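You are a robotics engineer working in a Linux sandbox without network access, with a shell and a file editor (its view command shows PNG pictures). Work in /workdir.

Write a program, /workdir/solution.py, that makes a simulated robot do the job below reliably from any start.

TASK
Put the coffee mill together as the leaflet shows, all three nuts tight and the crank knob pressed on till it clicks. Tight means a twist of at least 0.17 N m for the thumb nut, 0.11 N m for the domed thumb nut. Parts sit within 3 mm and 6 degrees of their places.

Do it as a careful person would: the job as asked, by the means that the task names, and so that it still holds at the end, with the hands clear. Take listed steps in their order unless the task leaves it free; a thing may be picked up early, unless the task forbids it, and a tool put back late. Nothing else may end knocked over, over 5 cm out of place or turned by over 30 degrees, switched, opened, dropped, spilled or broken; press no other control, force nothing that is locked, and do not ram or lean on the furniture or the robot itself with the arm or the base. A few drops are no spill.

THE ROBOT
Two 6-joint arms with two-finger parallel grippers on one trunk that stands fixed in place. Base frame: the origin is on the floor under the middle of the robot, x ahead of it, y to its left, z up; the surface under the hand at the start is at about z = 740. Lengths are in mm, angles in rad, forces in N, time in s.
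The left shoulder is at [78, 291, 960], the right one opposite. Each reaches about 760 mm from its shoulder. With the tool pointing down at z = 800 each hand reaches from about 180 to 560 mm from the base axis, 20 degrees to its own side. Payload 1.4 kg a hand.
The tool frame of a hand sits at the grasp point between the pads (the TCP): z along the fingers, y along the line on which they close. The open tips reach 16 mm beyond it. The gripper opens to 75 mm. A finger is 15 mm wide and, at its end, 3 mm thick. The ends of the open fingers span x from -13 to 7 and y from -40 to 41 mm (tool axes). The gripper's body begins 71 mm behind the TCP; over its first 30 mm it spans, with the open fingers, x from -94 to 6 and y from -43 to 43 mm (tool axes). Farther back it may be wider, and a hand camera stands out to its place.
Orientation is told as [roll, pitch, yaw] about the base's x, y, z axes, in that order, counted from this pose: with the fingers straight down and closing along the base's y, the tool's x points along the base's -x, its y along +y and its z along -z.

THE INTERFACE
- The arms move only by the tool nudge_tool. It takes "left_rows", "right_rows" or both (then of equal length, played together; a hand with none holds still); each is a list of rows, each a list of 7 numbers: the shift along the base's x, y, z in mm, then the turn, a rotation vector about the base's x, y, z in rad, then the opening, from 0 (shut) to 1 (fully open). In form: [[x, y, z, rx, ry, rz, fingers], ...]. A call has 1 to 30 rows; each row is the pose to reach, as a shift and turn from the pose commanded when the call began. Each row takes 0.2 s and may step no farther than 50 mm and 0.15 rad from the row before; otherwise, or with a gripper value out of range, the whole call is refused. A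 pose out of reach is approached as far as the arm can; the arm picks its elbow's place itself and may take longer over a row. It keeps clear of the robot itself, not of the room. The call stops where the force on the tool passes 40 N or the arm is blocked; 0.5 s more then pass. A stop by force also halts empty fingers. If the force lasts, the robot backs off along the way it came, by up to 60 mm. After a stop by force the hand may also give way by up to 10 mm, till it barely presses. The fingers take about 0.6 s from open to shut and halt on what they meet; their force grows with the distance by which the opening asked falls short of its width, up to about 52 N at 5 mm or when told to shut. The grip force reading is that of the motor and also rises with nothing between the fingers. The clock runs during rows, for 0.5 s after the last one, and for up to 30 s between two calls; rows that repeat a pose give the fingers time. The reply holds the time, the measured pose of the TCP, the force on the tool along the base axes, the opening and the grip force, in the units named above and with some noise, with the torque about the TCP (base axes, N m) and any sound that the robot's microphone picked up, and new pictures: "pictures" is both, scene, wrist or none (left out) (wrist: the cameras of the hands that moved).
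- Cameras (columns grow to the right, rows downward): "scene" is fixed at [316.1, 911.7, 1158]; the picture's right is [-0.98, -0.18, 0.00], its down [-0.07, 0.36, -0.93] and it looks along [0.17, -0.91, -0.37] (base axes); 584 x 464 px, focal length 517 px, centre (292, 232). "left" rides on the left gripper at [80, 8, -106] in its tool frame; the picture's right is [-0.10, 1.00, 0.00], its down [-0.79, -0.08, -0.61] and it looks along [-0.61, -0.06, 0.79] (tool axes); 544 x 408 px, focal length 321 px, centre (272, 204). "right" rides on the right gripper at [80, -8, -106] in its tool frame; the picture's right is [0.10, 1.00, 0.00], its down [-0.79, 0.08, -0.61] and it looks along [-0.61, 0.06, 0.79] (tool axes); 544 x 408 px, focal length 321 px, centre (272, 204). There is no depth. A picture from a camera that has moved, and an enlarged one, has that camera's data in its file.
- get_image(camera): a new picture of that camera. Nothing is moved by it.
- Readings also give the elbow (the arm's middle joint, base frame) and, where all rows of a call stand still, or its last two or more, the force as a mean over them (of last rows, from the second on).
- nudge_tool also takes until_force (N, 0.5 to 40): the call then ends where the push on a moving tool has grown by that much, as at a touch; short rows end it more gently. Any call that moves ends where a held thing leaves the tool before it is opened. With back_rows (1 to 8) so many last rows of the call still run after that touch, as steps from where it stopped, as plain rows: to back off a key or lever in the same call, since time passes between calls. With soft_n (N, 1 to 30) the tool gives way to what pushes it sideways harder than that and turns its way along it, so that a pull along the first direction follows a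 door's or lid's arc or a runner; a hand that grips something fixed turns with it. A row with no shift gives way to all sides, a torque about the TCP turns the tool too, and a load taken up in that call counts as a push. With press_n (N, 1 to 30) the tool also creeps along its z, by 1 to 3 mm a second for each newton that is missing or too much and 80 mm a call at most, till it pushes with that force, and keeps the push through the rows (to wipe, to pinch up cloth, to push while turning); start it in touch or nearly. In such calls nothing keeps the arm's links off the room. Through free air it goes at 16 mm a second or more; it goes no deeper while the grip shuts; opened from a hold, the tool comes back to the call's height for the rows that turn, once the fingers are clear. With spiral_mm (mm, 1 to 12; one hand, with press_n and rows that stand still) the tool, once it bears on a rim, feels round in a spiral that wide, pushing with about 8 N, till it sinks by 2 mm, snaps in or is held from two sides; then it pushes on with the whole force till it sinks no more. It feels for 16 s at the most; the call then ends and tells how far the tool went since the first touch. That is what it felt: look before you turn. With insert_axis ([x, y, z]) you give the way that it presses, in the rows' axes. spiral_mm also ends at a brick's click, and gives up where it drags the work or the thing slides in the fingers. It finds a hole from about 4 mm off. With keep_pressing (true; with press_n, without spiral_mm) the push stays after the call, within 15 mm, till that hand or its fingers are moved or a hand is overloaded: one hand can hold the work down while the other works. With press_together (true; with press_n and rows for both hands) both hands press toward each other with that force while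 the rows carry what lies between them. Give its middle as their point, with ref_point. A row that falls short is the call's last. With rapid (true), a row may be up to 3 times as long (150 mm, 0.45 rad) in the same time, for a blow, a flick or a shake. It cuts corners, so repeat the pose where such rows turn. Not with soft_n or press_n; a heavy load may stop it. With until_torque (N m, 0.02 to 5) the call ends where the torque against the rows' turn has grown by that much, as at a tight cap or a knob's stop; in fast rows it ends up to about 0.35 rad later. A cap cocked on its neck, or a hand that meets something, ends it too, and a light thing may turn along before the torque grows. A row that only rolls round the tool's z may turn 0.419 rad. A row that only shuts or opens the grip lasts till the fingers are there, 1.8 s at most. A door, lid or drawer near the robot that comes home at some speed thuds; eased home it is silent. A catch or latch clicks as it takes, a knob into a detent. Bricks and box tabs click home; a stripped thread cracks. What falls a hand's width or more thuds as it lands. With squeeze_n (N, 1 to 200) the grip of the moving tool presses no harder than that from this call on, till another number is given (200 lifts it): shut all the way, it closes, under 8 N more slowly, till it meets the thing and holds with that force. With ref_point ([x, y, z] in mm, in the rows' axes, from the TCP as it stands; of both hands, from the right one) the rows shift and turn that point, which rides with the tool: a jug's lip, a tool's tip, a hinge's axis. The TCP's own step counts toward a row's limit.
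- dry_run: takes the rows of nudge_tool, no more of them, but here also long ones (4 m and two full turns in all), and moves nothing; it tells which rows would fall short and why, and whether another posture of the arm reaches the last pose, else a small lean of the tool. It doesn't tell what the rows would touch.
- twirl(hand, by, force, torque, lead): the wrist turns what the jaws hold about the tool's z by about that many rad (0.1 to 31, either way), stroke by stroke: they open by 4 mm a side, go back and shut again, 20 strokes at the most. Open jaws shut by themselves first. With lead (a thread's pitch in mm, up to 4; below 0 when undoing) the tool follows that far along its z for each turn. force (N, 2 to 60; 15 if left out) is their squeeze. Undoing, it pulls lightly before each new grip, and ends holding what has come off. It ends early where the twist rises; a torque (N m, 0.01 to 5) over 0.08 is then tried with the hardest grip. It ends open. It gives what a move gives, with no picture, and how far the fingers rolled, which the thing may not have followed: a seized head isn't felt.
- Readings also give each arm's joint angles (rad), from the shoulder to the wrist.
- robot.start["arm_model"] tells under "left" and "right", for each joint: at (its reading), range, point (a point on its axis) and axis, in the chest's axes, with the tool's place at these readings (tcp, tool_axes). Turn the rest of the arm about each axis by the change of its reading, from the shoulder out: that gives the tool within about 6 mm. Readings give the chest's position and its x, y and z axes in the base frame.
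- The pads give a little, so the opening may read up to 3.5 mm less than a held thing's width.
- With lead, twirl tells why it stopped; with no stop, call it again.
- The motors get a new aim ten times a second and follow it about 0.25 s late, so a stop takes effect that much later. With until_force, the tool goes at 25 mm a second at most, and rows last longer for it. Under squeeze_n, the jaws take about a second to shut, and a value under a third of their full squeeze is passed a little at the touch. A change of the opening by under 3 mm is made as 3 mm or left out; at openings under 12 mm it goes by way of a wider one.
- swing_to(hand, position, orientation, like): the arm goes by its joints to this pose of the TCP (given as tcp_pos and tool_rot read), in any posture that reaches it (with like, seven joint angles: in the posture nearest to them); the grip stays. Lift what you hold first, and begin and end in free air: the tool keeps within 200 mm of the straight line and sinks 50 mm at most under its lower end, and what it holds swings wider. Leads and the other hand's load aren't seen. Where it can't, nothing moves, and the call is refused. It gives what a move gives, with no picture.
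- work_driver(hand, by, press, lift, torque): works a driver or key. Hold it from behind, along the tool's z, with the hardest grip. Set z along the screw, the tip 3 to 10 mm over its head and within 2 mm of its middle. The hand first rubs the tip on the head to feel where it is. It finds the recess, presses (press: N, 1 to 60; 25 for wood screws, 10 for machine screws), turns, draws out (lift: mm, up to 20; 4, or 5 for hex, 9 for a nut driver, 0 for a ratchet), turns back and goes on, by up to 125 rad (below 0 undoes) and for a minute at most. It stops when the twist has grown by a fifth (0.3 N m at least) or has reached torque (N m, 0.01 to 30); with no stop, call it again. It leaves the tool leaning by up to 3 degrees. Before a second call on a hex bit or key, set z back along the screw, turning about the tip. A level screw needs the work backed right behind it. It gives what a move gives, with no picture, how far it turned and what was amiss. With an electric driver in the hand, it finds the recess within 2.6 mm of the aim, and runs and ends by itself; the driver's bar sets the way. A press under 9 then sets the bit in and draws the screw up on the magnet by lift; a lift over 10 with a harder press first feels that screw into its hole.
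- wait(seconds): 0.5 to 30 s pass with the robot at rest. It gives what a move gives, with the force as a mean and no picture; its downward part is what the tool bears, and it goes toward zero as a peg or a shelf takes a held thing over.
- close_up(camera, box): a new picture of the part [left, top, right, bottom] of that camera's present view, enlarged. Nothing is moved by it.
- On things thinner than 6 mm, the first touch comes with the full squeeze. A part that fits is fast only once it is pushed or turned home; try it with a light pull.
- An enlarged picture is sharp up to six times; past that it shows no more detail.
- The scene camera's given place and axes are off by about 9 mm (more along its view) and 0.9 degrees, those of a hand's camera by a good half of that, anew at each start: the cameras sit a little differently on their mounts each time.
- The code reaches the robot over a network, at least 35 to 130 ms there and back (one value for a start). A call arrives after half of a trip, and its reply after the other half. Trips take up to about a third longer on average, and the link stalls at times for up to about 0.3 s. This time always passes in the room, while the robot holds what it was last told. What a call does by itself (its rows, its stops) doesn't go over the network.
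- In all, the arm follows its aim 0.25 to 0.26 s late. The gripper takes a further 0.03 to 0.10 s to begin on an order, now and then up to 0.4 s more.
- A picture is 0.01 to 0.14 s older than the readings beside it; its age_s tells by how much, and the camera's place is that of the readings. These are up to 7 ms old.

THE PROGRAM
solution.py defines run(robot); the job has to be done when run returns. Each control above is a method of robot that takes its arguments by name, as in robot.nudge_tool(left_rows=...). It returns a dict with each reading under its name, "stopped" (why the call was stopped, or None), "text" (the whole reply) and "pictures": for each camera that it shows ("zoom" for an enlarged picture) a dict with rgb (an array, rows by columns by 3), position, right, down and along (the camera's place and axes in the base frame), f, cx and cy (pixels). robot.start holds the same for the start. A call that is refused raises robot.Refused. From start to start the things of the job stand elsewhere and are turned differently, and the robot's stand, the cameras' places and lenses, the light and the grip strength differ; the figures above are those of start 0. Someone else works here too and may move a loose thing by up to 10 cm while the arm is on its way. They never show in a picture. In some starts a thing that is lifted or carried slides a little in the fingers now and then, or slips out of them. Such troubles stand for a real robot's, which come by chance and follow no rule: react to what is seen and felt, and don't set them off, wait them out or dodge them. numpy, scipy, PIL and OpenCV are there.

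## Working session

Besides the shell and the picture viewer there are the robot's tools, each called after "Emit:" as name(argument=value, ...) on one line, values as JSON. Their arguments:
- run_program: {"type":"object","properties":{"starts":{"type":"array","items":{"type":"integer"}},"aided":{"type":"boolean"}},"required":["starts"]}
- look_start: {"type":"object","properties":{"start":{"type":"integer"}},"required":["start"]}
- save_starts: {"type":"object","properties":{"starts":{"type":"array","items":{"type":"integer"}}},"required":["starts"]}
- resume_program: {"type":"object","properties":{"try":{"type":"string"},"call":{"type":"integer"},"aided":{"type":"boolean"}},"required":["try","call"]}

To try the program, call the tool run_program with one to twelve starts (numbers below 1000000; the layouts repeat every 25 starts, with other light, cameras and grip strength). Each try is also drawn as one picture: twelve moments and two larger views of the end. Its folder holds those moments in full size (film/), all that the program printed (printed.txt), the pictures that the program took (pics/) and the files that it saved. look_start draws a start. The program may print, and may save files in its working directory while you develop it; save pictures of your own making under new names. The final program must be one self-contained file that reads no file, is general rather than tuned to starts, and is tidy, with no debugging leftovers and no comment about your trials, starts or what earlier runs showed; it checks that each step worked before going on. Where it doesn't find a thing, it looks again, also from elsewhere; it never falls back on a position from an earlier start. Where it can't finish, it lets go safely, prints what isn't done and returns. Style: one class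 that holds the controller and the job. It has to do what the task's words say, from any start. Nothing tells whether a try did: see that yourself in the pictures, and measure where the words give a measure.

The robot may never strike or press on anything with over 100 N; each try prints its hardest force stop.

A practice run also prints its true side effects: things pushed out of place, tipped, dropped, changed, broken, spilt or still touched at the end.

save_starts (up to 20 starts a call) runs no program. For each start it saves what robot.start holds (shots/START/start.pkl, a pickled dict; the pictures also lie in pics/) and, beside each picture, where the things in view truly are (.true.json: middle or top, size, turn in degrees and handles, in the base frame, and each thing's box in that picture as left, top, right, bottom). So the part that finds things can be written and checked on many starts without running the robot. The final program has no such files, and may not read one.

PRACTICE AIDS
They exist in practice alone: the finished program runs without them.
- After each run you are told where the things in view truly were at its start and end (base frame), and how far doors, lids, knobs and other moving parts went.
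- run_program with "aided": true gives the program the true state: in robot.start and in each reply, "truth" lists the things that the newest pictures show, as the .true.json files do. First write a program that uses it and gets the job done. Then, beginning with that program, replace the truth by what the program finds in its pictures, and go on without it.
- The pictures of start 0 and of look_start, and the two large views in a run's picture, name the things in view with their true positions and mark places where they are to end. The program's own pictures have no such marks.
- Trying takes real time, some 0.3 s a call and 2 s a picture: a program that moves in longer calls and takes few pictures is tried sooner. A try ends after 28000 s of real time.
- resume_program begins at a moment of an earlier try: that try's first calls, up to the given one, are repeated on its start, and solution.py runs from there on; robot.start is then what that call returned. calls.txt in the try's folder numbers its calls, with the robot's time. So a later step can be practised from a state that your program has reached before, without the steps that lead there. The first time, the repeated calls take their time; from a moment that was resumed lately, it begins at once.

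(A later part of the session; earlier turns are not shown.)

```bash
cd /workdir; cat src/f_find.py src/dev.py exp/full.py
```

```text
    # ------------------------------------------------------------ looking

    def look(self, arm, picture=None):
        """A view from the hand's camera: of the given picture, or of a new one."""
        picture = picture or self.call('get_image', camera=arm.side)['pictures'][arm.side]
        axes = Rotation.from_matrix(np.array([picture[k] for k in ('right', 'down', 'along')]).T).as_matrix()
        arm.readings = joint_angles(arm.foot, placed(picture['position'], axes) @ inverse(arm.mount))[0]
        view = make_view(picture, self.hand(arm) @ camera_mount(arm), self.hand(arm), arm.opening)
        view.arm, view.readings, view.push, view.slop = arm, arm.readings.copy(), arm.push.copy(), np.zeros(6)
        return view

    def look_at(self, arm, thing, margin):
        """A view enlarged to what should show of a thing, with a margin (mm); None if little should show."""
        lens = make_view(self.robot.start['pictures'][arm.side], self.hand(arm) @ camera_mount(arm),
                         self.hand(arm), arm.opening)
        others = self.scenery(thing)
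        edge = outline(lens, self.body(thing), thing.pose, others, spacing=2)
        if len(edge.pixels) < 10:
            return None
        low, high = edge.pixels.min(0) - margin * edge.scale, edge.pixels.max(0) + margin * edge.scale
        half = lens.size / 2 * np.clip(((high - low) / lens.size).max(), 0.2, 1)
        middle = np.clip((low + high) / 2, half, lens.size - half)
        window = [int(v) for v in (*(middle - half), *(middle + half))]
        return self.look(arm, self.call('close_up', camera=arm.side, box=window)['pictures']['zoom'])

    def match(self, view, thing, radius, spread, widths=(3, 1.5, 0.8)):
        """Fit a thing with its riders to the view, within `radius` mm of where it is thought to be."""
        others = self.scenery(thing)
        body = self.body(thing)
        return refine(view, body, seek(view, body, thing.pose, radius, others), spread, others, widths, thing.pose)

    def sight(self, arm, thing, radius=10, spread=None):
        """The pose at which a close look shows a thing, or None."""
        view = self.look_at(arm, thing, radius + 2)
        if view is None:
            return None
        fit = self.match(view, thing, radius, spread or DOUBTS.get(thing.kind, (6, 6, 1.5, 0.01, 0.01, 0.05)))
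        return fit.pose if fit.support > 0.5 else None

    def locate(self, arm, thing, recheck=False):
        """Correct a thing's place by a close look, and with recheck its turn too; it is lost if it is not there."""
        pose = self.sight(arm, thing)
        if pose is None:
            self.lose(thing)
            raise Setback(f'the {thing.name} is not where it was')
        self.put(thing, pose, thing.host)
        if recheck:
            view = self.look_at(arm, thing, 5)
            fits = [refine(view, self.body(thing), option, (2, 2, 1, 0.005, 0.005, 0.02), self.scenery(thing), (2, 0.8))
                    for option in look_alikes(thing.kind, pose)[:2]]
            if fits[1].support > fits[0].support + 0.01:
                self.put(thing, fits[1].pose)

    def sight_held(self, arm):
        """See how the thing lies between the fingers."""
        thing = arm.held
        view = self.look_at(arm, thing, 9)
        if view is not None:
            spin = 0.06 if LOOKS.get(thing.kind, (0, 1))[1] else 1e-3
            fit = self.match(view, thing, 6, (4, 4, 2.5, 0.07, 0.07, spin))
            if fit.support > 0.45:
                arm.grasp = inverse(view.tool) @ fit.pose
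                return
        raise Setback(f'the {thing.name} does not show in the hand as it should')

    def review(self, arm):
        """Check that the things in the hand camera's view are still where they were."""
        view = self.look(arm)
        for thing in self.loose():
            if not thing.lost:
                fit = self.match(view, thing, 6, (5, 5, 3, 0.02, 0.02, 0.05), (3, 2))
                if fit.count >= 25 and fit.support < 0.35:
                    self.lose(thing)
        if self.disturbed:
            raise Setback('something has been moved')

    # ------------------------------------------------------------ taking stock

    def tour(self, arm, offset=0.0):
        """Views of the table from a round of places."""
        self.park(self.other(arm))
        views = []
        for bearing, radius, yaw, pitch, opening in VIEWPOINTS[arm.side]:
            place = standing(*arm.foot[:2, 3], 990, (bearing + offset) * DEG) @ shift(radius)
            try:
                self.travel(arm, place @ pointing(yaw * DEG, pitch * DEG), opening, rest=2)
            except Setback:
                continue
            views.append(self.look(arm))
        return views

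    def survey(self):
        """Calibrate the arms and find all things."""
        views = [self.look(arm, self.robot.start['pictures'][arm.side]) for arm in self.arms]
        for arm in self.arms:
            views += self.tour(arm)
        self.take_stock(views)
        outlines = np.concatenate([carry(thing.pose, thing.shape.outline) for thing in self.loose() if not thing.lost])
        self.bench, self.back = ConvexHull(outlines[:, :2]).equations, outlines[:, 0].max() + 10
        self.disturbed = any(thing.lost for thing in self.loose())

    def search(self):
        """Look over the table, from other places each time, till the lost things show again."""
        views, offset = [], self.dice.uniform(-15, 15)
        lost = [thing for thing in self.loose() if thing.lost]
        for arm in sorted(self.arms, key=lambda arm: -arm.sign * sum(thing.pose[1, 3] for thing in lost)):
            if any(thing.lost for thing in lost):
                views += self.tour(arm, offset)
                for thing in lost:
                    if thing.lost:
                        self.find(thing, views)
        self.disturbed = False

    def take_stock(self, views):
        for arm in self.arms:
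            arm.fingers = fit_mount([view for view in views if view.arm is arm and view.opening > 15], arm.mount)
            arm.calibration[11:] = arm.fingers.twist
        self.calibrate(views, [])
        self.calibrate(views, [sighting for kind in ('lid', 'hopper', 'ring', 'wheel', 'drawer')
                               for sighting in self.landmark(kind, views)])
        for names, radius in ((('lid', 'hopper', 'case', 'drawer', 'ring', 'wheel'), 15),
                              (('rack', 'block', 'knob', 'first nut', 'second nut', 'bush', 'crank', 'dome'), 5)):
            for name in names:
                thing = self.add(name, shift(z=-1e3))
                if name == 'block':
                    for rider, seat in ON_THE_BLOCK.items():
                        self.put(self.add(rider, thing.pose), thing.pose @ seat, thing)
                self.find(thing, views)
            fits = [(view, thing, self.match(view, thing, radius, (8, 8, 4, 0.02, 0.02, 0.05), (4, 2.5, 1.5)))
                    for view in views for thing in self.loose() if not thing.lost and thing.kind != 'rack']
            self.calibrate(views, [found for found in fits if found[2].support > 0.7 and found[2].count > 20])
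            for thing in self.loose():
                self.put(thing, thing.pose)

    def landmark(self, kind, views):
        """Sightings of one thing in single views, which need no calibration."""
        fits = []
        for view in views:
            score, pose = vote([view], kind, count=1)[0]
            fit = refine(view, alone(SHAPES[kind]), pose, (15, 15, 15, 0.05, 0.05, 0.08), widths=(5, 3, 2))
            if score > 0.45 and fit.support > 0.72:
                fits.append((view, fit))
        groups = [[(view, fit) for view, fit in fits if length((fit.pose - centre.pose)[:2, 3]) < 75]
                  for _, centre in fits]
        group = max(groups, key=lambda group: sum(fit.support for _, fit in group), default=[])
        mark = Record(kind='lid' if kind == 'hopper' else kind)
        for _, fit in group:
            mark.pose = standing(*fit.pose[:2, 3], TABLE, yaw_of(fit.pose))
        return [(view, mark, fit) for view, fit in group]

    def find(self, thing, views):
        """Put a thing where the views show it best; it counts as lost while that is in doubt."""
        others = self.scenery(thing, *[other for other in self.things.values() if other.lost])
        body = self.body(thing)
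        places = [(score - 0.1 * sum(length(pose[:2, 3] - decoy) < 12 for decoy in thing.decoys), pose)
                  for score, pose in vote(views, thing.kind, others)]
        rated = []
        for score, pose in places:
            for option in look_alikes(thing.kind, pose) if score > max(rival for rival, _ in places) - 0.15 else ():
                fits = [refine(view, body, option, (3, 3, 1.5, 0.01, 0.01, 0.04), others, (4,)) for view in views]
                support = sum(fit.support * fit.count for fit in fits) / (10 + sum(fit.count for fit in fits))
                label = 0.3 * label_seen(views, option, others) if thing.kind == 'case' else 0
                rated.append((score + support + label, option))
        score, pose = max(rated, key=lambda option: option[0])
        self.put(thing, pose)
        thing.lost = score < LOOKS[thing.kind][2]
        return rated

    def calibrate(self, views, sightings):
        """Adjust the arms' calibrations and the things' places until the (view, thing, fit) sightings agree."""
        things = list(dict.fromkeys(thing for _, thing, _ in sightings))
        columns, size = {}, 0
        for group, count in ((self.arms, 17), (things, 3), (views, 6)):
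            for item in group:
                columns[item], size = np.arange(size, size + count), size + count
        measured = []
        for view, thing, fit in sightings:
            axes = both_axes(view.camera[:3, :3])
            measured.append((view, thing, inverse(view.camera) @ fit.pose,
                             loosened(axes.T @ fit.information @ axes, (0.25, 0.25, 0.8, 0.003, 0.003, 0.002))))

        def frames_of(view):
            return joint_frames(true_foot(view.arm), link_angles(view.arm, view.readings, view.push) + view.slop)

        def hold(index, stiffness, miss):
            normal[np.ix_(index, index)] += stiffness
            pull[index] -= stiffness @ miss

        for tolerance in (1e5, 3000, 300, 30, 12, 12):
            normal, pull = np.eye(size) * 1e-6, np.zeros(size)
            for arm in self.arms:
                hold(columns[arm], np.diag(CALIBRATION_SPREAD ** -2), arm.calibration - CALIBRATION_MEAN)
                hold(columns[arm][11:], arm.fingers.information, arm.calibration[11:] - arm.fingers.twist)
            for view in views:
                hold(columns[view], np.eye(6) / 0.0017 ** 2, view.slop)
            for view, thing, relative, information in measured:
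                frames = frames_of(view)
                camera = frames[-1] @ camera_mount(view.arm)
                seen, axes = camera @ relative, both_axes(camera[:3, :3])
                is_round = not LOOKS[thing.kind][1]
                miss = twist_between(standing(*thing.pose[:3, 3], yaw_of(seen)) if is_round else thing.pose, seen)
                joints = joint_effects(frames, seen[:3, 3])
                effects = np.c_[rigid_effects(frames[0][:3, 3], np.eye(3), seen[:3, 3])[:, :5], joints,
                                rigid_effects(camera[:3, 3], frames[-1][:3, :3], seen[:3, 3]),
                                -np.eye(6)[:, [0, 1, 5]] * (1, 1, not is_round), joints]
                weight = axes @ information @ axes.T
                weight /= 1 + miss @ weight @ miss / tolerance
                index = np.r_[columns[view.arm], columns[thing], columns[view]]
                normal[np.ix_(index, index)] += effects.T @ weight @ effects
                pull[index] -= effects.T @ weight @ miss
            step = np.linalg.solve(normal, pull)
            for arm in self.arms:
                arm.calibration = arm.calibration + step[columns[arm]]
            for view in views:
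                view.slop = view.slop + step[columns[view]]
            for thing in things:
                x, y, yaw = step[columns[thing]]
                thing.pose = displaced(thing.pose, np.array([x, y, 0, 0, 0, yaw]))
        for view in views:
            view.tool = frames_of(view)[-1]
            view.camera = view.tool @ camera_mount(view.arm)


# ================= dev harness =================
import pickle, time, os, re, traceback
np.set_printoptions(precision=1,suppress=True,linewidth=190)
TN={'coffee mill case':'case','mill drawer':'drawer','grinding ring':'ring','spindle':'spindle','hopper':'hopper','hopper lid':'lid','bush':'bush','setting wheel':'wheel','crank':'crank','washer':'washer','thumb nut':'nut','domed thumb nut':'dome','crank knob':'knob'}
def tpose(t):
    T=standing(*t['centre'][:2],t['foot_top_z'][0],t['yaw']*DEG)
    return T@shift(-41.6,0,0) if t['name']=='crank' else T
def ps(T): return f"({T[0,3]:.1f},{T[1,3]:.1f},{T[2,3]:.1f} y{yaw_of(T)/DEG:.1f} t{T[0,2]/DEG:.1f},{T[1,2]/DEG:.1f})"
def hs(T): return f"({T[0,3]:.0f},{T[1,3]:.0f},{T[2,3]:.0f} y{math.atan2(-T[0,1],T[1,1])/DEG:.0f} p{math.acos(min(1,-T[2,2]))/DEG:.0f})"
def drawn(view,items,others=()):
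    im=view.rgb[...,::-1].copy()
    for p in outline(view,items,np.eye(4),others,7).pixels: cv2.circle(im,(int(p[0]*16-8),int(p[1]*16-8)),12,(0,255,0),-1,cv2.LINE_AA,4)
    return im
def packed(p): return {**p,'rgb':cv2.imencode('.png',np.asarray(p['rgb']))[1]}
LOG=[None]
class Dev(MillBuilder):
    n=0; t=0; depth=0; quiet=False
    def __init__(s,robot):
        s.truth={}; super().__init__(robot); s.note(robot.start); s.cpu=time.process_time()
    def log(s,*a):
        if LOG[0] is None: LOG[0]=open('log.txt','a')
        print(f'[{s.n} {s.t:.0f}s]'+' '*s.depth,*a,file=LOG[0],flush=True)
    def note(s,r):
        seen={}
        for t in r.get('truth') or ():
            if t['name'] in TN: seen.setdefault(TN[t['name']],{})[tuple(t['centre'])]=t
        for k,v in seen.items(): s.truth[k]=(s.n,list(v.values()))
    def tr(s,name):
        n,l=s.truth.get(name.split()[-1],(0,[]))
        return f'T@{s.n-n}'+''.join(f"({t['centre'][0]:.0f},{t['centre'][1]:.0f},{t['foot_top_z'][0]:.0f} y{t['yaw']:.0f} t{t['tilt']:.0f})" for t in l)
    def call(s,control,**a):
        try: r=super().call(control,**a)
        except Setback as e: s.log('REFUSED',e); raise
        s.n+=1; s.t=r.get('time_s',s.t); s.last={k:v for k,v in r.items() if k!='pictures'}; s.note(r)
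        extra=[l for l in r['text'].split('\n') if not re.match(r'(left|right)_|time_s|chest|(left|right) joints allow|truth',l) and l.strip()] if control not in('close_up','get_image','dry_run') else []
        if r.get('stopped') or extra: s.log('!!',control,r.get('stopped'),str(extra)[:300])
        return r
    def save(s,tag):
        d={k:v for k,v in vars(s).items() if k!='robot'}; st=getattr(s,'start0',None) or s.robot.start
        d['start0']={'pictures':{k:{**p,'rgb':np.zeros_like(p['rgb'])} for k,p in st['pictures'].items()}}
        pickle.dump(d,open(f'ck_{s.n:04d}_{tag}.pkl','wb'))
    @classmethod
    def load(c,robot,fn):
        s=c.__new__(c); vars(s).update(pickle.load(open(fn,'rb')))
        class R:
            start=s.start0
            def __getattr__(self,k): return getattr(robot,k)
        s.robot=R(); return s
    def match(s,view,thing,radius,spread,widths=(3,1.5,.8)):
        f=super().match(view,thing,radius,spread,widths)
        if len(widths)==3 and widths[0]==3:
            d=twist_between(thing.pose,f.pose)*[1,1,1,57,57,57]
            s.log('see',view.arm.side[0],thing.name+('*' if view.arm.held is thing else ''),f'{f.support:.2f}/{f.count}','d',d,ps(f.pose),s.tr(thing.name))
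            cv2.imwrite(f'v{s.n:04d}_{thing.kind}.jpg',drawn(view,[(sh,f.pose@p) for sh,p in s.body(thing)],s.scenery(thing)),[1,80])
        elif len(widths)==2 and f.count>=20 and f.support<.5:
            s.log('review',thing.name,f'{f.support:.2f}/{f.count}',ps(thing.pose),s.tr(thing.name))
            cv2.imwrite(f'v{s.n:04d}_review_{thing.kind}.jpg',drawn(view,s.scenery()),[1,80])
        return f
    def find(s,t,views):
        r=super().find(t,views); s.log('find',t.name,'/'.join(f'{x*100:.0f}' for x in sorted([x[0] for x in r],reverse=True)[:3]),'LOST' if t.lost else '',ps(t.pose),s.tr(t.name)); return r
    def take_stock(s,views):
        s.keep(views,'survey'); super().take_stock(views)
    def keep(s,views,tag):
        st=s.robot.start
        pickle.dump(dict(start={**{k:v for k,v in st.items() if k!='pictures'},'pictures':{k:packed(p) for k,p in st['pictures'].items()}},truth=[t for n,l in s.truth.values() for t in l]+(st.get('truth') or []),
            log=[dict(side=v.arm.side,pic=packed(v.picture),push=v.push,opening=v.opening) for v in views]),open(tag+'.pkl','wb'))
    def look(s,arm,picture=None):
        picture=picture or s.call('get_image',camera=arm.side)['pictures'][arm.side]
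        v=super().look(arm,picture); v.picture=picture; return v
    def attempt(s,thing,step):
        s.save(thing.name.replace(' ','')); s.log('=====',thing.name,f'cpu {time.process_time()-s.cpu:.0f}')
        def logged(t):
            try: return step(t)
            except Setback as e: s.log('SETBACK',thing.name,e,'<',' '.join(f.name for f in traceback.extract_tb(e.__traceback__)[1:] if f.name!='wrapper')); raise
        return super().attempt(thing,logged)
    def follow(s,arm,poses,**k):
        r=super().follow(arm,poses,**k)
        if k.get('rapid') and k.get('touching'): s.log('stroke',f'Tz {arm.twist} op {arm.opening}',hs(s.hand(arm)))
        return r
    def offset(s,arm,pose):
        o=super().offset(arm,pose)
        if getattr(s,'lastoff',None)!=s.n: s.log('at',o)
        s.lastoff=s.n; return o
    def grip(s,arm,opening,**k):
        r=super().grip(arm,opening,**k)
        if opening==0 and k.get('squeeze_n')!=30: s.log('grip',arm.side[0],k,arm.opening,hs(s.hand(arm)))
        return r
    def scene(s,p,r=110):
        c=s.robot.start['pictures']['scene']; Y=np.array([c['right'],c['down'],c['along']])@(np.array(p)-c['position']); u,v=Y[:2]/Y[2]*c['f']+[c['cx'],c['cy']]; w=r*c['f']/Y[2]
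        s.call('close_up',camera='scene',box=[int(max(0,u-w*1.26)),int(max(0,v-w)),int(min(584,u+w*1.26)),int(min(464,v+w))])
def traced(name,show=None,result=None):
    def wrapper(s,*a,**k):
        if show: s.log(name,show(s,*a,**k))
        s.depth+=1
        try: r=getattr(MillBuilder,name)(s,*a,**k)
        finally: s.depth-=1
        if result: s.log(name,'->',result(r))
        return r
    setattr(Dev,name,wrapper)
traced('pick',lambda s,arm,t,g:f'{arm.side} {t.name} {hs(t.pose@g)}')
traced('set_down',lambda s,arm,p,h=None:ps(p))
traced('let_go',lambda s,arm,p,h=None:hs(s.hand(arm)))
traced('relay',lambda s,t:t.name)
traced('search',lambda s:[t.name for t in s.things.values() if t.lost])
traced('choose_site',None,ps); traced('choose_dock',None,ps)
traced('slide_on',lambda s,arm,m,w,t:f'{w} {hs(s.hand(arm))}',str); traced('lower',lambda s,*a:'',str)
traced('free_arc',None,lambda r:np.array(r)/DEG)
for name in('shut_drawer','tighten','take_crank','press_knob','confirm','tidy_up'): traced(name,lambda s,*a:'')
def run(robot):
    s=Dev(robot)
    try: s.build()
    except Exception: s.log('CRASH',traceback.format_exc()); print(traceback.format_exc()[-600:])
    s.log('END',f'cpu {time.process_time()-s.cpu:.0f}'); s.scene(s.things['case'].pose[:3,3]+(0,0,110),130); s.log(*[n+s.tr(n) for n in s.truth])
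```

```bash
cd /workdir; cat src/g_carry.py
```

```text
    # ------------------------------------------------------------ choosing grasps and places

    def ease(self, arm, pose, opening, cloud):
        """How well a pose of the hand suits the arm and keeps off the cloud; -inf if it will not do."""
        angles, room = self.solve(arm, pose)
        gap = self.clearance(arm, pose, opening, cloud) if room > 0.07 else -1
        return min(gap, 12) + 20 * min(room, 0.3) - abs(angles[5]) if gap >= 4 else -math.inf

    def judge(self, thing, cloud):
        """A function that rates, for a list of the thing's poses, each arm with each grasp."""
        rule, known = GRIPS[thing.kind], {}

        def worst(arm, grasp, poses):
            least = math.inf
            for pose in poses:
                hand = pose @ grasp
                key = arm.side, (hand.round(2) + 0.0).tobytes()
                if key not in known:
                    known[key] = self.ease(arm, hand, rule.width + 16, cloud)
                least = min(least, known[key])
                if least == -math.inf:
                    break
            return least

        return lambda poses: np.array([[worst(arm, grasp, poses) for grasp in rule.grasps]
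                                       for arm in self.arms]) - rule.handicaps / 2

    def choose(self, scores):
        """The index of the best score, or None; after setbacks, good scores take turns."""
        scores = np.asarray(scores)
        scores = scores + self.dice.normal(size=scores.shape) * min(self.setbacks, 2)
        return np.unravel_index(scores.argmax(), scores.shape) if scores.max() > -math.inf else None

    def foreseen(self, name, site):
        """Points on all that will be about when a part is due, if the case stands at the site by then."""
        earlier = [self.things[other] for other in list(FITTINGS)[:list(FITTINGS).index(name)]]
        return np.concatenate([self.cloud(self.things[name], *earlier)]
                              + [carry(site @ FITTINGS[other.name].seat, other.shape.skin) for other in earlier])

    def prospects(self, thing, site):
        """The ratings for taking a part when it is due, and for fitting it in each of its turns."""
        judge = self.judge(thing, self.foreseen(thing.name, site))
        return judge(lift_from(upright(thing.pose))), np.array([judge(way) for way in ways_in(thing.name, site)])

    def site_for(self, thing):
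        """Where the case will stand when the part is due."""
        return self.sites.get('dock' if thing.name == 'drawer' else 'site', upright(self.things['case'].pose))

    def free_spots(self, thing):
        """Places on the table for a thing's middle, out of the case's way: the handiest first."""
        radius = np.linalg.norm((thing.shape.skin - thing.shape.middle)[:, :2], axis=1).max()
        spots = level_grid(WHOLE_TABLE, TABLE, 12).reshape(-1, 3)
        spots = spots[self.on_bench(spots) > 0.6 * radius]
        for name, zone in (('dock', DOCK_ZONE), ('site', SITE_ZONE)):
            if name in self.sites and not (name == 'dock' and thing.name == 'drawer'):
                spots = spots[~in_zone(zone, self.sites[name], spots, radius + 4)]
        gaps = cKDTree(self.cloud(thing)[:, :2]).query(spots[:, :2])[0] - radius
        reach = np.linalg.norm((spots - self.arms[0].foot[:3, 3])[:, :2], axis=1)
        costs = (np.maximum(reach - 400, 0) + 0.3 * np.linalg.norm(spots - thing.pose[:3, 3], axis=1)
                 - 4 * np.minimum(gaps, 45))
        kept = []
        for index in np.argsort(costs):
            if gaps[index] > 17 and all(length(spots[index] - spot) > 30 for spot in kept):
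                kept.append(spots[index])
        return kept

    def on_bench(self, points):
        """How far inside the stretch of table that the parts were found on the points lie."""
        return -(points[:, :2] @ self.bench[:, :2].T + self.bench[:, 2]).max(1)

    def easiest(self, arm, ways, opening, cloud):
        """The index of the best of several ways, each a list of hand poses; early ones are preferred."""
        index = self.choose([min(self.ease(arm, pose, opening, cloud) for pose in way) - 0.25 * rank
                             for rank, way in enumerate(ways)])
        return index and index[0]

    # ------------------------------------------------------------ carrying

    def holding(self, arm, pose):
        """The hand's pose that puts the held thing at this one."""
        return pose @ inverse(arm.grasp)

    def withdraw(self, arm):
        """Leave a tight place by the way that was noted on going in."""
        if arm.retreat is not None:
            retreat, arm.retreat = arm.retreat, None
            self.go(arm, retreat, 8)

    def grips(self, arm, thing):
        width = GRIPS[thing.kind].width
        return max(1.5, width - 6) < arm.opening < width + 4

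    def pick(self, arm, thing, grasp):
        self.park(self.other(arm))
        planned = upright(thing.pose)
        self.travel(arm, raised(planned @ grasp, 45), GRIPS[thing.kind].width + 16)
        self.review(arm)
        self.locate(arm, thing, recheck=thing.kind in ('hopper', 'crank') and thing.host is None)
        pose = upright(thing.pose)
        if abs(wrapped(yaw_of(pose) - yaw_of(planned))) > 0.3:
            raise Setback(f'the {thing.name} lies the other way round')
        goal = raised(pose @ grasp, 0 if thing.host else max(0.0, 0.5 - GRIPS[thing.kind].tip))
        arm.retreat = raised(goal, 45)
        self.go(arm, raised(goal, 20), 8)
        self.go(arm, goal, 4)
        self.grip(arm, 0, squeeze_n=200)
        if not self.grips(arm, thing):
            self.grip(arm, GRIPS[thing.kind].width + 16)
            raise Setback(f'the fingers missed the {thing.name}')
        arm.held, arm.grasp, arm.origin = thing, inverse(self.hand(arm)) @ pose, (pose, thing.host)
        if thing.kind in ('case', 'hopper', 'drawer'):
            self.distrust_aim(arm)
        self.withdraw(arm)
        self.sight_held(arm)

    def let_go(self, arm, pose, host=None):
        """Open the fingers on a thing that now stands at this pose, and lift the hand off it."""
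        thing, arm.held, arm.retreat = arm.held, None, raised(self.hand(arm), 45)
        self.put(thing, pose, host)
        self.grip(arm, GRIPS[thing.kind].width + 14)
        if thing.kind in ('case', 'hopper', 'drawer'):
            self.distrust_aim(arm)
        self.withdraw(arm)

    def set_down(self, arm, pose, host=None):
        thing = arm.held
        self.travel(arm, self.holding(arm, raised(pose, 40)))
        self.sight_held(arm)
        arm.retreat = self.hand(arm)
        self.go(arm, self.holding(arm, raised(pose, 8)), 8)
        self.go(arm, self.holding(arm, raised(pose, -14 if thing.kind == 'case' else -2)), 3, touching=True)
        self.let_go(arm, pose, host)
        self.locate(arm, thing)

    def relay(self, thing):
        """Stand a part on a free spot from which it can be fitted with a steep hand."""
        rule, site = GRIPS[thing.kind], self.site_for(thing)
        now, later = self.judge(thing, self.cloud(thing)), self.judge(thing, self.foreseen(thing.name, site))
        taking = now(lift_from(upright(thing.pose)))
        onward = np.where(rule.pitches <= 25, np.max([later(way) for way in ways_in(thing.name, site)], 0), -math.inf)
        options = []
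        for spot in self.free_spots(thing):
            if any(scores.max() > -math.inf and length((spot - arm.foot[:3, 3])[:2]) < 600
                   for arm, scores in zip(self.arms, taking)):
                poses = [standing(*spot, yaw) @ shift(*-thing.shape.middle[:2]) for yaw in FITTINGS['case'].turns]
                seconds = [(later(lift_from(pose)) + onward).max() for pose in poses]
                scores = np.array([now(lift_from(pose)) + taking + second if second > -math.inf else taking + second
                                   for pose, second in zip(poses, seconds)])
                index = self.choose(scores)
                if index:
                    options.append((scores[index] - 1.5 * len(options), poses[index[0]], *index[1:]))
                    if len(options) == 4:
                        break
        if not options:
            raise Setback(f'there is no free spot for the {thing.name}')
        _, pose, side, grasp = max(options, key=lambda option: option[0])
        self.pick(self.arms[side], thing, rule.grasps[grasp])
        self.set_down(self.arms[side], pose)

    def fetch(self, thing):
        """Pick a part up so that it can be fitted; returns the arm and the part's turn on its seat."""
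        rule = GRIPS[thing.kind]
        for relayed in (False, True):
            taking, giving = self.prospects(thing, upright(self.things['case'].pose))
            scores = taking + giving
            if relayed or thing.host or self.setbacks % 2 or scores[..., rule.pitches <= 25].max() > -math.inf:
                index = self.choose(scores)
                if index:
                    self.pick(self.arms[index[1]], thing, rule.grasps[index[2]])
                    return self.arms[index[1]], FITTINGS[thing.name].turns[index[0]]
            if relayed or thing.host:
                raise Setback(f'neither hand can take the {thing.name} to its seat')
            self.relay(thing)

    # ------------------------------------------------------------ standing the case where both hands can work

    def in_the_way(self, pose, zone):
        return [thing for thing in self.loose() if thing.name != 'case'
                and in_zone(zone, pose, carry(thing.pose, thing.shape.outline)).any()]

    def movable(self):
        """The names of the loose parts that a hand can take as things are."""
        return {thing.name for thing in self.loose() if thing.kind in GRIPS
                and self.judge(thing, self.cloud(thing))(lift_from(upright(thing.pose))).max() > -math.inf}

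    def rank_places(self, places, zone, movable, cleared=()):
        """Of the (cost, pose) places, those that the case could get, by their cost with the clearing added."""
        ranked = []
        for cost, pose in places:
            if pose is self.things['case'].pose or self.on_bench(carry(pose, SHAPES['case'].outline)).min() > -15:
                things = self.in_the_way(pose, zone)
                if zone is DOCK_ZONE:
                    things = [thing for thing in things
                              if thing.name != 'drawer' or thing in self.in_the_way(pose, zone[:1])]
                if all(thing.name in movable for thing in things):
                    cost += sum(0.7 + (thing.shape.reach / 45) ** 2 for thing in things if thing.name not in cleared)
                    ranked.append((cost + 0.3 * self.setbacks * self.dice.random(), pose))
        return [upright(pose) for _, pose in sorted(ranked, key=lambda place: place[0])]

    def case_move(self, start, goal, zone):
        """The ratings for carrying the case between two poses, once the zone at the goal is cleared."""
        case = self.things['case']
        if self.same_place(start, goal):
            return np.zeros(1)
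        judge = self.judge(case, self.cloud(case, *self.in_the_way(goal, zone)))
        return judge([raised(start, 60), raised(start, 5), raised(goal, 60), raised(goal, 5)])

    def same_place(self, a, b):
        return length((a - b)[:2, 3]) < 6 and abs(wrapped(yaw_of(a) - yaw_of(b))) < 3 * DEG

    def site_serves(self, site, movable):
        """Whether everything that cannot be stood elsewhere beforehand can be done with the case at the site."""
        end, cloud = crank_end(site @ FITTINGS['crank'].seat @ turn(1, 6 * DEG)), self.cloud(*self.parts())
        for poses, opening in ((CRANK_CAGES, 50), (KNOB_PINCHES, 70)):
            if self.easiest(self.arms[1], [[end @ pose, end @ pose @ shift(z=-50)] for pose in poses],
                            opening, cloud) is None:
                return False
        for thing in self.parts():
            if thing.name not in movable | {'case', 'drawer'} and not thing.lost:
                taking, giving = self.prospects(thing, site)
                if (taking + giving if thing.host else taking).max() == -math.inf:
                    return False
        return True

    def choose_site(self, movable):
        """A pose for the case at which the left hand reaches the spindle's top and the right hand the crank."""
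        case = self.things['case']

        def strain(pose):
            left, right = (length((pose - arm.foot)[:2, 3]) for arm in self.arms)
            return max((left - 370) / 40, (right - 525) / 40, abs(wrapped(yaw_of(pose) + 102 * DEG)) / 0.42, 0)

        poses = [standing(x, y, TABLE, yaw * DEG) for x in range(330, 451, 12) for y in range(50, 201, 12)
                 for yaw in range(-122, -81, 8)]
        places = [(strain(pose) ** 2 + (pose is not case.pose), pose) for pose in poses + [case.pose]
                  if strain(pose) < 1]
        refused = []
        for site in self.rank_places(places, SITE_ZONE, movable):
            if all(length(twist_between(site, other) * (1, 1, 1, 0, 0, 120)) > 20 for other in refused):
                reachable = self.things['drawer'].host is None or self.case_move(
                    upright(case.pose), site, SITE_ZONE).max() > -math.inf
                if reachable and self.site_serves(site, movable):
                    return site
                refused.append(site)
        raise Setback('there is no place for the case that both hands reach')

    def choose_dock(self, site, movable):
        """A pose for the case, on its way to the site, at which the drawer can be put in."""
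        case, drawer = self.things['case'], self.things['drawer']
        places = [(0, case.pose), (0.2, site)] + [
            (1.2 + length((x, y)) / 200, standing(*near[:2, 3] + (x, y), TABLE, yaw * DEG))
            for near in (case.pose, site) for x in range(-60, 61, 20) for y in range(-60, 61, 20)
            for yaw in range(0, 360, 15)]
        cleared = {thing.name for thing in self.in_the_way(site, SITE_ZONE)} - {'drawer'}
        for dock in self.rank_places(places, DOCK_ZONE, movable, cleared):
            cloud = np.r_[self.cloud(case, drawer, *self.in_the_way(dock, DOCK_ZONE)), carry(dock, case.shape.skin)]
            giving = self.judge(drawer, cloud)(ways_in('drawer', dock)[0])[:, GRIPS['drawer'].pitches <= 25]
            if (giving.max() > -math.inf and self.push_for(dock @ FITTINGS['drawer'].seat, DRAWER_END, cloud)
                    and self.case_move(upright(case.pose), dock, DOCK_ZONE).max() > -math.inf
                    and self.case_move(dock, site, SITE_ZONE).max() > -math.inf):
                return dock
        raise Setback('there is no place for the case with room for the drawer')

    def stand_case(self, goal, zone, things):
        """Put the given things out of the way, and the case at the goal."""
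        case = self.things['case']
        for thing in things:
            self.relay(thing)
        if not self.same_place(case.pose, goal):
            index = self.choose(self.case_move(upright(case.pose), goal, zone))
            if index is None:
                raise Setback('neither hand can carry the case')
            self.pick(self.arms[index[0]], case, GRIPS['case'].grasps[index[1]])
            self.set_down(self.arms[index[0]], goal)

    def dock_case(self):
        movable = self.movable()
        site = self.choose_site(movable)
        dock = self.choose_dock(site, movable)
        self.sites = {'site': site, 'dock': dock}
        under = self.in_the_way(dock, DOCK_ZONE[:1])
        self.stand_case(dock, DOCK_ZONE, [thing for thing in self.in_the_way(dock, DOCK_ZONE)
                                          if thing.name != 'drawer' or thing in under])

    def settle_case(self):
        """Stand the case at its site, having moved the parts that would be under it or hard to get at."""
        movable = self.movable()
        site = self.choose_site(movable)
        self.sites = {'site': site}
        near = self.in_the_way(site, SITE_ZONE)
        self.stand_case(site, SITE_ZONE, [
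            thing for thing in self.loose() if thing in near or thing.name in movable - {'case'}
            and self.judge(thing, self.foreseen(thing.name, site))(lift_from(upright(thing.pose))).max() == -math.inf])
        self.sites = {}
```

```bash
cd /workdir; cat src/h_fit.py src/i_job.py
```

```text
    # ------------------------------------------------------------ the drawer

    def put_drawer_in(self):
        """Lead one corner into the opening, lay that side against the jamb, and straighten the drawer."""
        case, drawer, seat = self.things['case'], self.things['drawer'], FITTINGS['drawer'].seat
        self.dock_case()
        arm, _ = self.fetch(drawer)

        def at(depth, aside=0.0, yaw=0.0):
            back = standing(aside, 62 + depth, 0, yaw * DEG) @ shift(y=-62)
            return self.holding(arm, case.pose @ seat @ DRAWER_START @ back)

        self.travel(arm, raised(at(0), 45))
        for side in (1, -1, 1):
            self.sight_held(arm)
            self.locate(arm, case)
            before, arm.retreat = case.pose, at(0)
            self.go(arm, at(0, -3 * side, 7 * side), 6)
            for depth, aside, yaw in ((14, -3, 7), (14, 3, 7), (15, 3, 0), (34, 1, 0)):
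                self.go(arm, at(depth, aside * side, yaw * side), 2, touching=True)
            self.locate(arm, case)
            if (inverse(before) @ case.pose)[1, 3] < 6:
                arm.retreat = at(0)
                self.go(arm, at((DRAWER_END - DRAWER_START)[1, 3]), 4, touching=True)
                self.let_go(arm, case.pose @ seat @ shift(y=DRAWER_END[1, 3]), case)
                return
            self.withdraw(arm)
        raise Setback('the drawer does not go into the case')

    def push_for(self, home, start, cloud):
        """The arm and the pose of its fingers that best push the drawer from `start` to its home, or None."""
        ways = [[raised(home @ start @ shift(y=-12) @ pose, 45), home @ start @ shift(y=-12) @ pose, home @ pose]
                for pose in DRAWER_PUSHES]
        for arm in self.arms:
            index = self.easiest(arm, ways, 0, cloud)
            if index is not None:
                return arm, DRAWER_PUSHES[index]

    def shut_drawer(self):
        case, drawer, seat = self.things['case'], self.things['drawer'], FITTINGS['drawer'].seat
        start = shift(y=min(0.0, (drawer.seat - seat)[1, 3]))
        push = self.push_for(upright(case.pose) @ seat, start, self.cloud(drawer))
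        if push is None:
            raise Setback('neither hand can push the drawer')
        arm, pose = push
        self.park(self.other(arm))
        self.travel(arm, raised(case.pose @ seat @ start @ shift(y=-12) @ pose, 45), 0)
        self.locate(arm, case)
        outside = case.pose @ seat @ start @ shift(y=-12) @ pose
        arm.retreat = raised(outside, 45)
        self.go(arm, outside, 6)
        self.go(arm, case.pose @ seat @ shift(y=6) @ pose, 2, touching=True, rest=2)
        self.put(drawer, case.pose @ seat, case)
        self.go(arm, case.pose @ seat @ shift(y=-12) @ pose, 4)
        self.withdraw(arm)
        self.locate(arm, case)
        seen = self.sight(arm, drawer, 0, (0.5, 5, 0.5, 0.003, 0.003, 0.01))
        gap = -(inverse(drawer.pose) @ seen)[1, 3] if seen is not None else -DRAWER_END[1, 3]
        if gap > 2:
            self.put(drawer, drawer.pose @ shift(y=-gap), case)
            raise Setback('the drawer is not shut')

    # ------------------------------------------------------------ setting a part on its seat

    def sight_mill(self, arm, thing):
        """The pose of the case or of a fitted part, as close looks from the case upward show it."""
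        if thing.host is None:
            self.locate(arm, thing)
            return thing.pose
        self.sight_mill(arm, thing.host)
        pose = self.sight(arm, thing, 5)
        if pose is None:
            return thing.pose
        local = inverse(thing.host.pose) @ pose
        droop = np.clip(-local[2, 0], 0, 0.18) if thing.kind == 'crank' else 0.0
        self.put(thing, thing.host.pose @ standing(*thing.seat[:3, 3], yaw_of(local)) @ turn(1, droop), thing.host)
        return pose

    def offset(self, arm, pose):
        """Where the held thing is, in the frame of a pose."""
        return (inverse(pose) @ self.hand(arm) @ arm.grasp)[:3, 3]

    def slide_on(self, arm, mouth, way, tilt):
        """Set the held part tilted on its peg, slide it till the hole catches, and stand it up; tells if it sank."""
        def at(height, along, share=1.0):
            lean = Rotation.from_rotvec(np.cross(way, (0, 0, tilt * share))).as_matrix()
            return self.holding(arm, mouth @ placed(way * along + (0, 0, height), lean))

        self.go(arm, at(10, -5), 6)
        self.go(arm, at(3, -3), 3)
        for above, height in ((3, -2), (-2, -4), (-4, -6)):
            self.follow(arm, [at((above + height) / 2, -3), at(height, -3)], touching=True)
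            top = self.offset(arm, mouth)[2]
            if top > height + 1.2:
                break
        for near, far in ((-3, 5), (5, 10), (10, 15)):
            self.follow(arm, [at(height, along) for along in np.linspace(near, far, 6)[1:]], touching=True)
            place = self.offset(arm, mouth)
            if place @ way > 0.5 or place[2] < top - 1.5:
                break
        caught = place @ way + 3
        self.follow(arm, [at(height - 2 * share, far + (caught - far) * share, 1 - share)
                          for share in np.linspace(0, 1, 8)[1:]], touching=True)
        self.follow(arm, [at(height - 2 - 2 * share, caught - 4 * share, 0) for share in (1 / 3, 2 / 3, 1)],
                    touching=True)
        return self.offset(arm, mouth)[2] < min(top, 1) - 2.5

    def enter(self, arm, mouth, trial):
        """Start the held part on its host, if need be by sliding it on; tells whether that may have worked."""
        tilt = FITTINGS[arm.held.name].tilt or (10 * DEG if trial and arm.held.kind != 'spindle' else 0)
        way = np.r_[STUDS[0][1], -STUDS[0][0], 0] if arm.held.kind == 'hopper' else inverse(arm.grasp)[:3, 1] * (1, 1, 0)
        cloud = self.cloud(arm.held)
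        for sign in ((1, -1), (-1, 1))[trial % 2] if tilt else ():
            way = sign * way / length(way)
            leaning = mouth @ placed((0, 0, 0), Rotation.from_rotvec(np.cross(way, (0, 0, tilt))).as_matrix())
            if all(self.clearance(arm, self.holding(arm, raised(leaning, height)), arm.opening, cloud) > 2
                   for height in (0, 10)):
                return self.slide_on(arm, mouth, way, tilt)
            way = sign * way
        self.go(arm, self.holding(arm, mouth @ shift(z=4)), 4)
        return True

    def lower(self, arm, goal, twist):
        """Lower the held part to the goal, circling and twisting it where it sticks; tells if it got there."""
        def height():
            return self.offset(arm, goal)[2]

        before = math.inf
        while 2 < height() < before - 2:
            before = height()
            aim = max(-2, before - 9)
            self.go(arm, self.holding(arm, goal @ shift(z=aim)), 3, touching=True)
            for radius in (2, 3.5):
                if height() > max(aim + 3.5, 2):
                    press = min(aim + 3, height() - 4)
                    self.follow(arm, [self.holding(arm, goal @ standing(
                        radius * math.cos(angle), radius * math.sin(angle), press, twist * math.sin(0.62 * angle)))
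                        for angle in np.arange(12) * 1.12] + [self.holding(arm, goal @ shift(z=press))], touching=True)
        place = self.offset(arm, goal)
        return place[2] < 3.5 and length(place[:2]) < 4.5

    def fit(self, thing):
        """Fetch a part, set it on its seat, and see that it is there."""
        rule = FITTINGS[thing.name]
        host = self.things[rule.host]
        seat = inverse(FITTINGS[rule.host].seat) @ rule.seat
        arm, spin = self.fetch(thing)
        self.travel(arm, self.holding(arm, host.pose @ seat @ standing(0, 0, rule.mouth + HOVER, spin)))
        for trial in range(5):
            self.sight_held(arm)
            goal = self.sight_mill(arm, host) @ seat @ turn(2, spin)
            arm.retreat = self.holding(arm, goal @ shift(z=rule.mouth + HOVER))
            twist = {'crank': 0.1 + 0.1 * trial, 'hopper': 0.015}.get(thing.kind, 0.0)
            if self.enter(arm, goal @ shift(z=rule.mouth), trial) and self.lower(arm, goal @ shift(z=rule.rest), twist):
                break
            self.withdraw(arm)
        else:
            raise Setback(f'the {thing.name} does not go on')
        thing.turned = 0.0
        settled = shift(z=rule.rest) if rule.torque else turn(1, 8 * DEG) if thing.kind == 'crank' else np.eye(4)
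        self.let_go(arm, host.pose @ seat @ settled, host)
        self.confirm(arm, thing)

    def confirm(self, arm, thing):
        """See that a part sits on the mill."""
        self.sight_mill(arm, thing.host)
        self.sight(arm, thing, 4)

    # ------------------------------------------------------------ the nuts

    def free_arc(self, arm, poses, opening, cloud):
        """The widest range of yaws through which the open hand can turn about the poses' axis."""
        pose = poses[0]
        swing = math.atan2(*(pose - arm.foot)[1::-1, 3]) - yaw_of(pose)
        yaws = swing + np.arange(-2.2, 2.2, 0.05)
        grasp = pinch(0, 0)
        free = [all(self.clearance(arm, pose @ turn(2, yaw) @ grasp, opening, cloud) > 3 and
                    self.solve(arm, pose @ turn(2, yaw) @ grasp)[1] > 0.1 for pose in poses) for yaw in yaws]
        runs = [[yaw for yaw, _ in run] for good, run in itertools.groupby(zip(yaws, free), lambda pair: pair[1]) if good]
        run = max(runs, key=len, default=[])
        if len(run) < 12:
            raise Setback('the hand has no room to turn')
        return run[0], run[-1]

    def tighten(self, thing):
        """Run a nut down its thread stroke by stroke, and draw it tight with the hardest grip."""
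        arm, rule, grip = self.arms[0], FITTINGS[thing.name], GRIPS[thing.kind]
        opening, seat = grip.width + 12, inverse(FITTINGS[rule.host].seat) @ rule.seat

        def level(axis):
            """The place of the fingertips, which follow the nut down."""
            return standing(*carry(axis, (0, 0, grip.tip + rule.rest * max(0, 1 - thing.turned / THREAD_TURNS))))

        def arc(start, end, press=0.0):
            return [raised(level(axis), -press) @ pinch(0, 0, yaw)
                    for yaw in np.linspace(start, end, 2 + int(abs(end - start) / 0.25))[1:]]

        if thing.kind == 'dome':
            self.take_crank(CRANK_CAGES, 50)
            self.grip(self.arms[1], 24)
        else:
            self.park(self.arms[1])
        axis = thing.host.pose @ seat
        low, high = self.free_arc(arm, [standing(*carry(axis, (0, 0, grip.tip + z))) for z in (3, 35)], opening,
                                  np.r_[self.cloud(thing), self.partner_cloud(arm)])
        self.travel(arm, raised(level(axis), 28) @ pinch(0, 0, high), opening)
        axis = self.sight_mill(arm, thing.host) @ seat
        arm.retreat = raised(level(axis), 28) @ pinch(0, 0, high)
        self.go(arm, level(axis) @ pinch(0, 0, high), 4)
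        seated, limit = False, max(thing.turned + 2, THREAD_TURNS + 1.5)
        while not thing.done:
            hard = seated or thing.turned > limit
            self.grip(arm, 0, squeeze_n=200 if hard else 30)
            if not self.grips(arm, thing):
                self.lose(thing)
                raise Setback(f'the {thing.name} is not between the fingers')
            yaw, end, enough = high, max(low, high - 0.7) if hard else low, rule.torque if hard else 0.18
            while yaw > end and (yaw == high or arm.twist < enough):
                step = min(yaw - end, 0.04 if hard else max(0.6, (THREAD_TURNS - 0.8 - thing.turned) * 2 * math.pi))
                self.follow(arm, arc(yaw, yaw - step, 1.2), touching=True, rest=3 if hard else 2, rapid=True)
                yaw, thing.turned = yaw - step - 1e-9, thing.turned + step / (2 * math.pi)
            seated, thing.done = arm.twist > 0.18, hard and arm.twist >= enough
            self.grip(arm, opening)
            if hard and not seated and thing.turned > limit:
                raise Setback(f'the {thing.name} does not draw tight')
            self.follow(arm, arc(yaw, high), rapid=True)
        self.put(thing, thing.host.pose @ seat, thing.host)
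        self.withdraw(arm)
        if thing.kind == 'dome':
            self.grip(self.arms[1], 50)
            self.withdraw(self.arms[1])

    # ------------------------------------------------------------ the crank and its knob

    def take_crank(self, poses, opening):
        """Bring the right hand's open fingers round the crank's end from the side."""
        arm, crank = self.arms[1], self.things['crank']
        end = crank_end(crank.pose)
        index = self.easiest(arm, [[end @ pose, end @ pose @ shift(z=-50)] for pose in poses], opening,
                             np.r_[self.cloud(crank), self.partner_cloud(arm)])
        if index is None:
            raise Setback('the right hand cannot reach the crank')
        self.travel(arm, end @ poses[index] @ shift(z=-50), opening)
        goal = crank_end(self.sight_mill(arm, crank)) @ poses[index]
        arm.retreat = goal @ shift(z=-50)
        self.go(arm, goal @ shift(z=-30), 8)
        self.go(arm, goal, 5)

    def crank_error(self):
        return wrapped(yaw_of(self.things['crank'].pose) - yaw_of(self.things['case'].pose))

    def press_knob(self):
        """Squeeze the knob and the crank together till they click, and point the crank as the leaflet shows."""
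        left, right, knob, crank = *self.arms, self.things['knob'], self.things['crank']
        overview = raised(self.hand(left), 0)
        for _ in range(3):
            self.sight_mill(left, crank)
            error = self.crank_error()
            if knob.done and abs(error) < 3 * DEG:
                return
            self.park(left)
            self.take_crank(KNOB_PINCHES, 70)
            for squeeze in (15, 25, 35, 200):
                knob.done |= 'snap' in (self.grip(right, 0, squeeze_n=squeeze).get('heard') or '')
                if knob.done:
                    break
            if right.opening < 30:
                self.lose(knob)
                raise Setback('the knob is not on the crank')
            if abs(error) > 1.5 * DEG:
                hub, hand = standing(*crank.pose[:3, 3]), self.hand(right)
                swings = [hub @ turn(2, -error * share) @ inverse(hub)
                          for share in np.linspace(0, 1, 3 + int(abs(error) / 0.03))[1:]]
                self.follow(right, [swing @ hand for swing in swings], touching=True)
                right.retreat = swings[-1] @ right.retreat
                self.put(crank.host, swings[-1] @ crank.host.pose, crank.host.host)
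            self.grip(right, 70)
            self.withdraw(right)
            self.travel(left, overview)
        raise Setback('the knob does not click, or the crank does not stay pointed')

    # ------------------------------------------------------------ the job

    def recover(self):
        """Get both hands empty and into free air; what they hold goes back to where it was taken."""
        for arm in self.arms:
            if arm.held:
                self.grip(arm, 0, squeeze_n=200)
                if not self.grips(arm, arm.held):
                    self.lose(arm.held)
                    arm.held = None
            elif arm.retreat is not None and arm.asked < arm.opening + 1:
                self.grip(arm, arm.opening + 14)
            self.withdraw(arm)
            if arm.held:
                self.set_down(arm, *arm.origin)

    def attempt(self, thing, step):
        """Do a step of the job; after a setback, tidy up, find what has got lost, and try again."""
        for self.setbacks in range(8):
            try:
                self.recover()
                if self.disturbed or thing.lost:
                    self.search()
                    thing.lost = self.things['case'].lost = False
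                return step(thing)
            except Setback as setback:
                print(f'{thing.name}: {setback}')
        raise Setback(f'the {thing.name} could not be dealt with')

    def finish_drawer(self, drawer):
        if drawer.host is None:
            self.put_drawer_in()
        self.shut_drawer()
        drawer.done = True

    def finish_case(self, case):
        before = case.pose
        self.settle_case()
        if self.setbacks or not self.same_place(before, case.pose):
            self.shut_drawer()
        case.done = True

    def finish_part(self, thing):
        rule = FITTINGS[thing.name]
        if thing.host is not self.things[rule.host]:
            self.fit(thing)
        if rule.torque:
            self.tighten(thing)
        elif thing.kind == 'knob':
            self.press_knob()
        thing.done = True

    def build(self):
        try:
            self.survey()
            self.attempt(self.things['drawer'], self.finish_drawer)
            self.attempt(self.things['case'], self.finish_case)
            for thing in self.parts()[2:]:
                self.attempt(thing, self.finish_part)
        except Setback as setback:
            print(f'Giving up: {setback}.')
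        self.tidy_up()
        left = [name for name in FITTINGS if name not in self.things or not self.things[name].done]
        print('Not done: ' + ', '.join(left) + '.' if left else 'The coffee mill is put together.')

    def tidy_up(self):
        """Leave both hands empty and clear of the work."""
        for self.setbacks in range(3):
            try:
                self.recover()
                for arm in self.arms:
                    self.park(arm)
                return
            except Setback as setback:
                print(f'tidying up: {setback}')


def run(robot):
    MillBuilder(robot).build()
```

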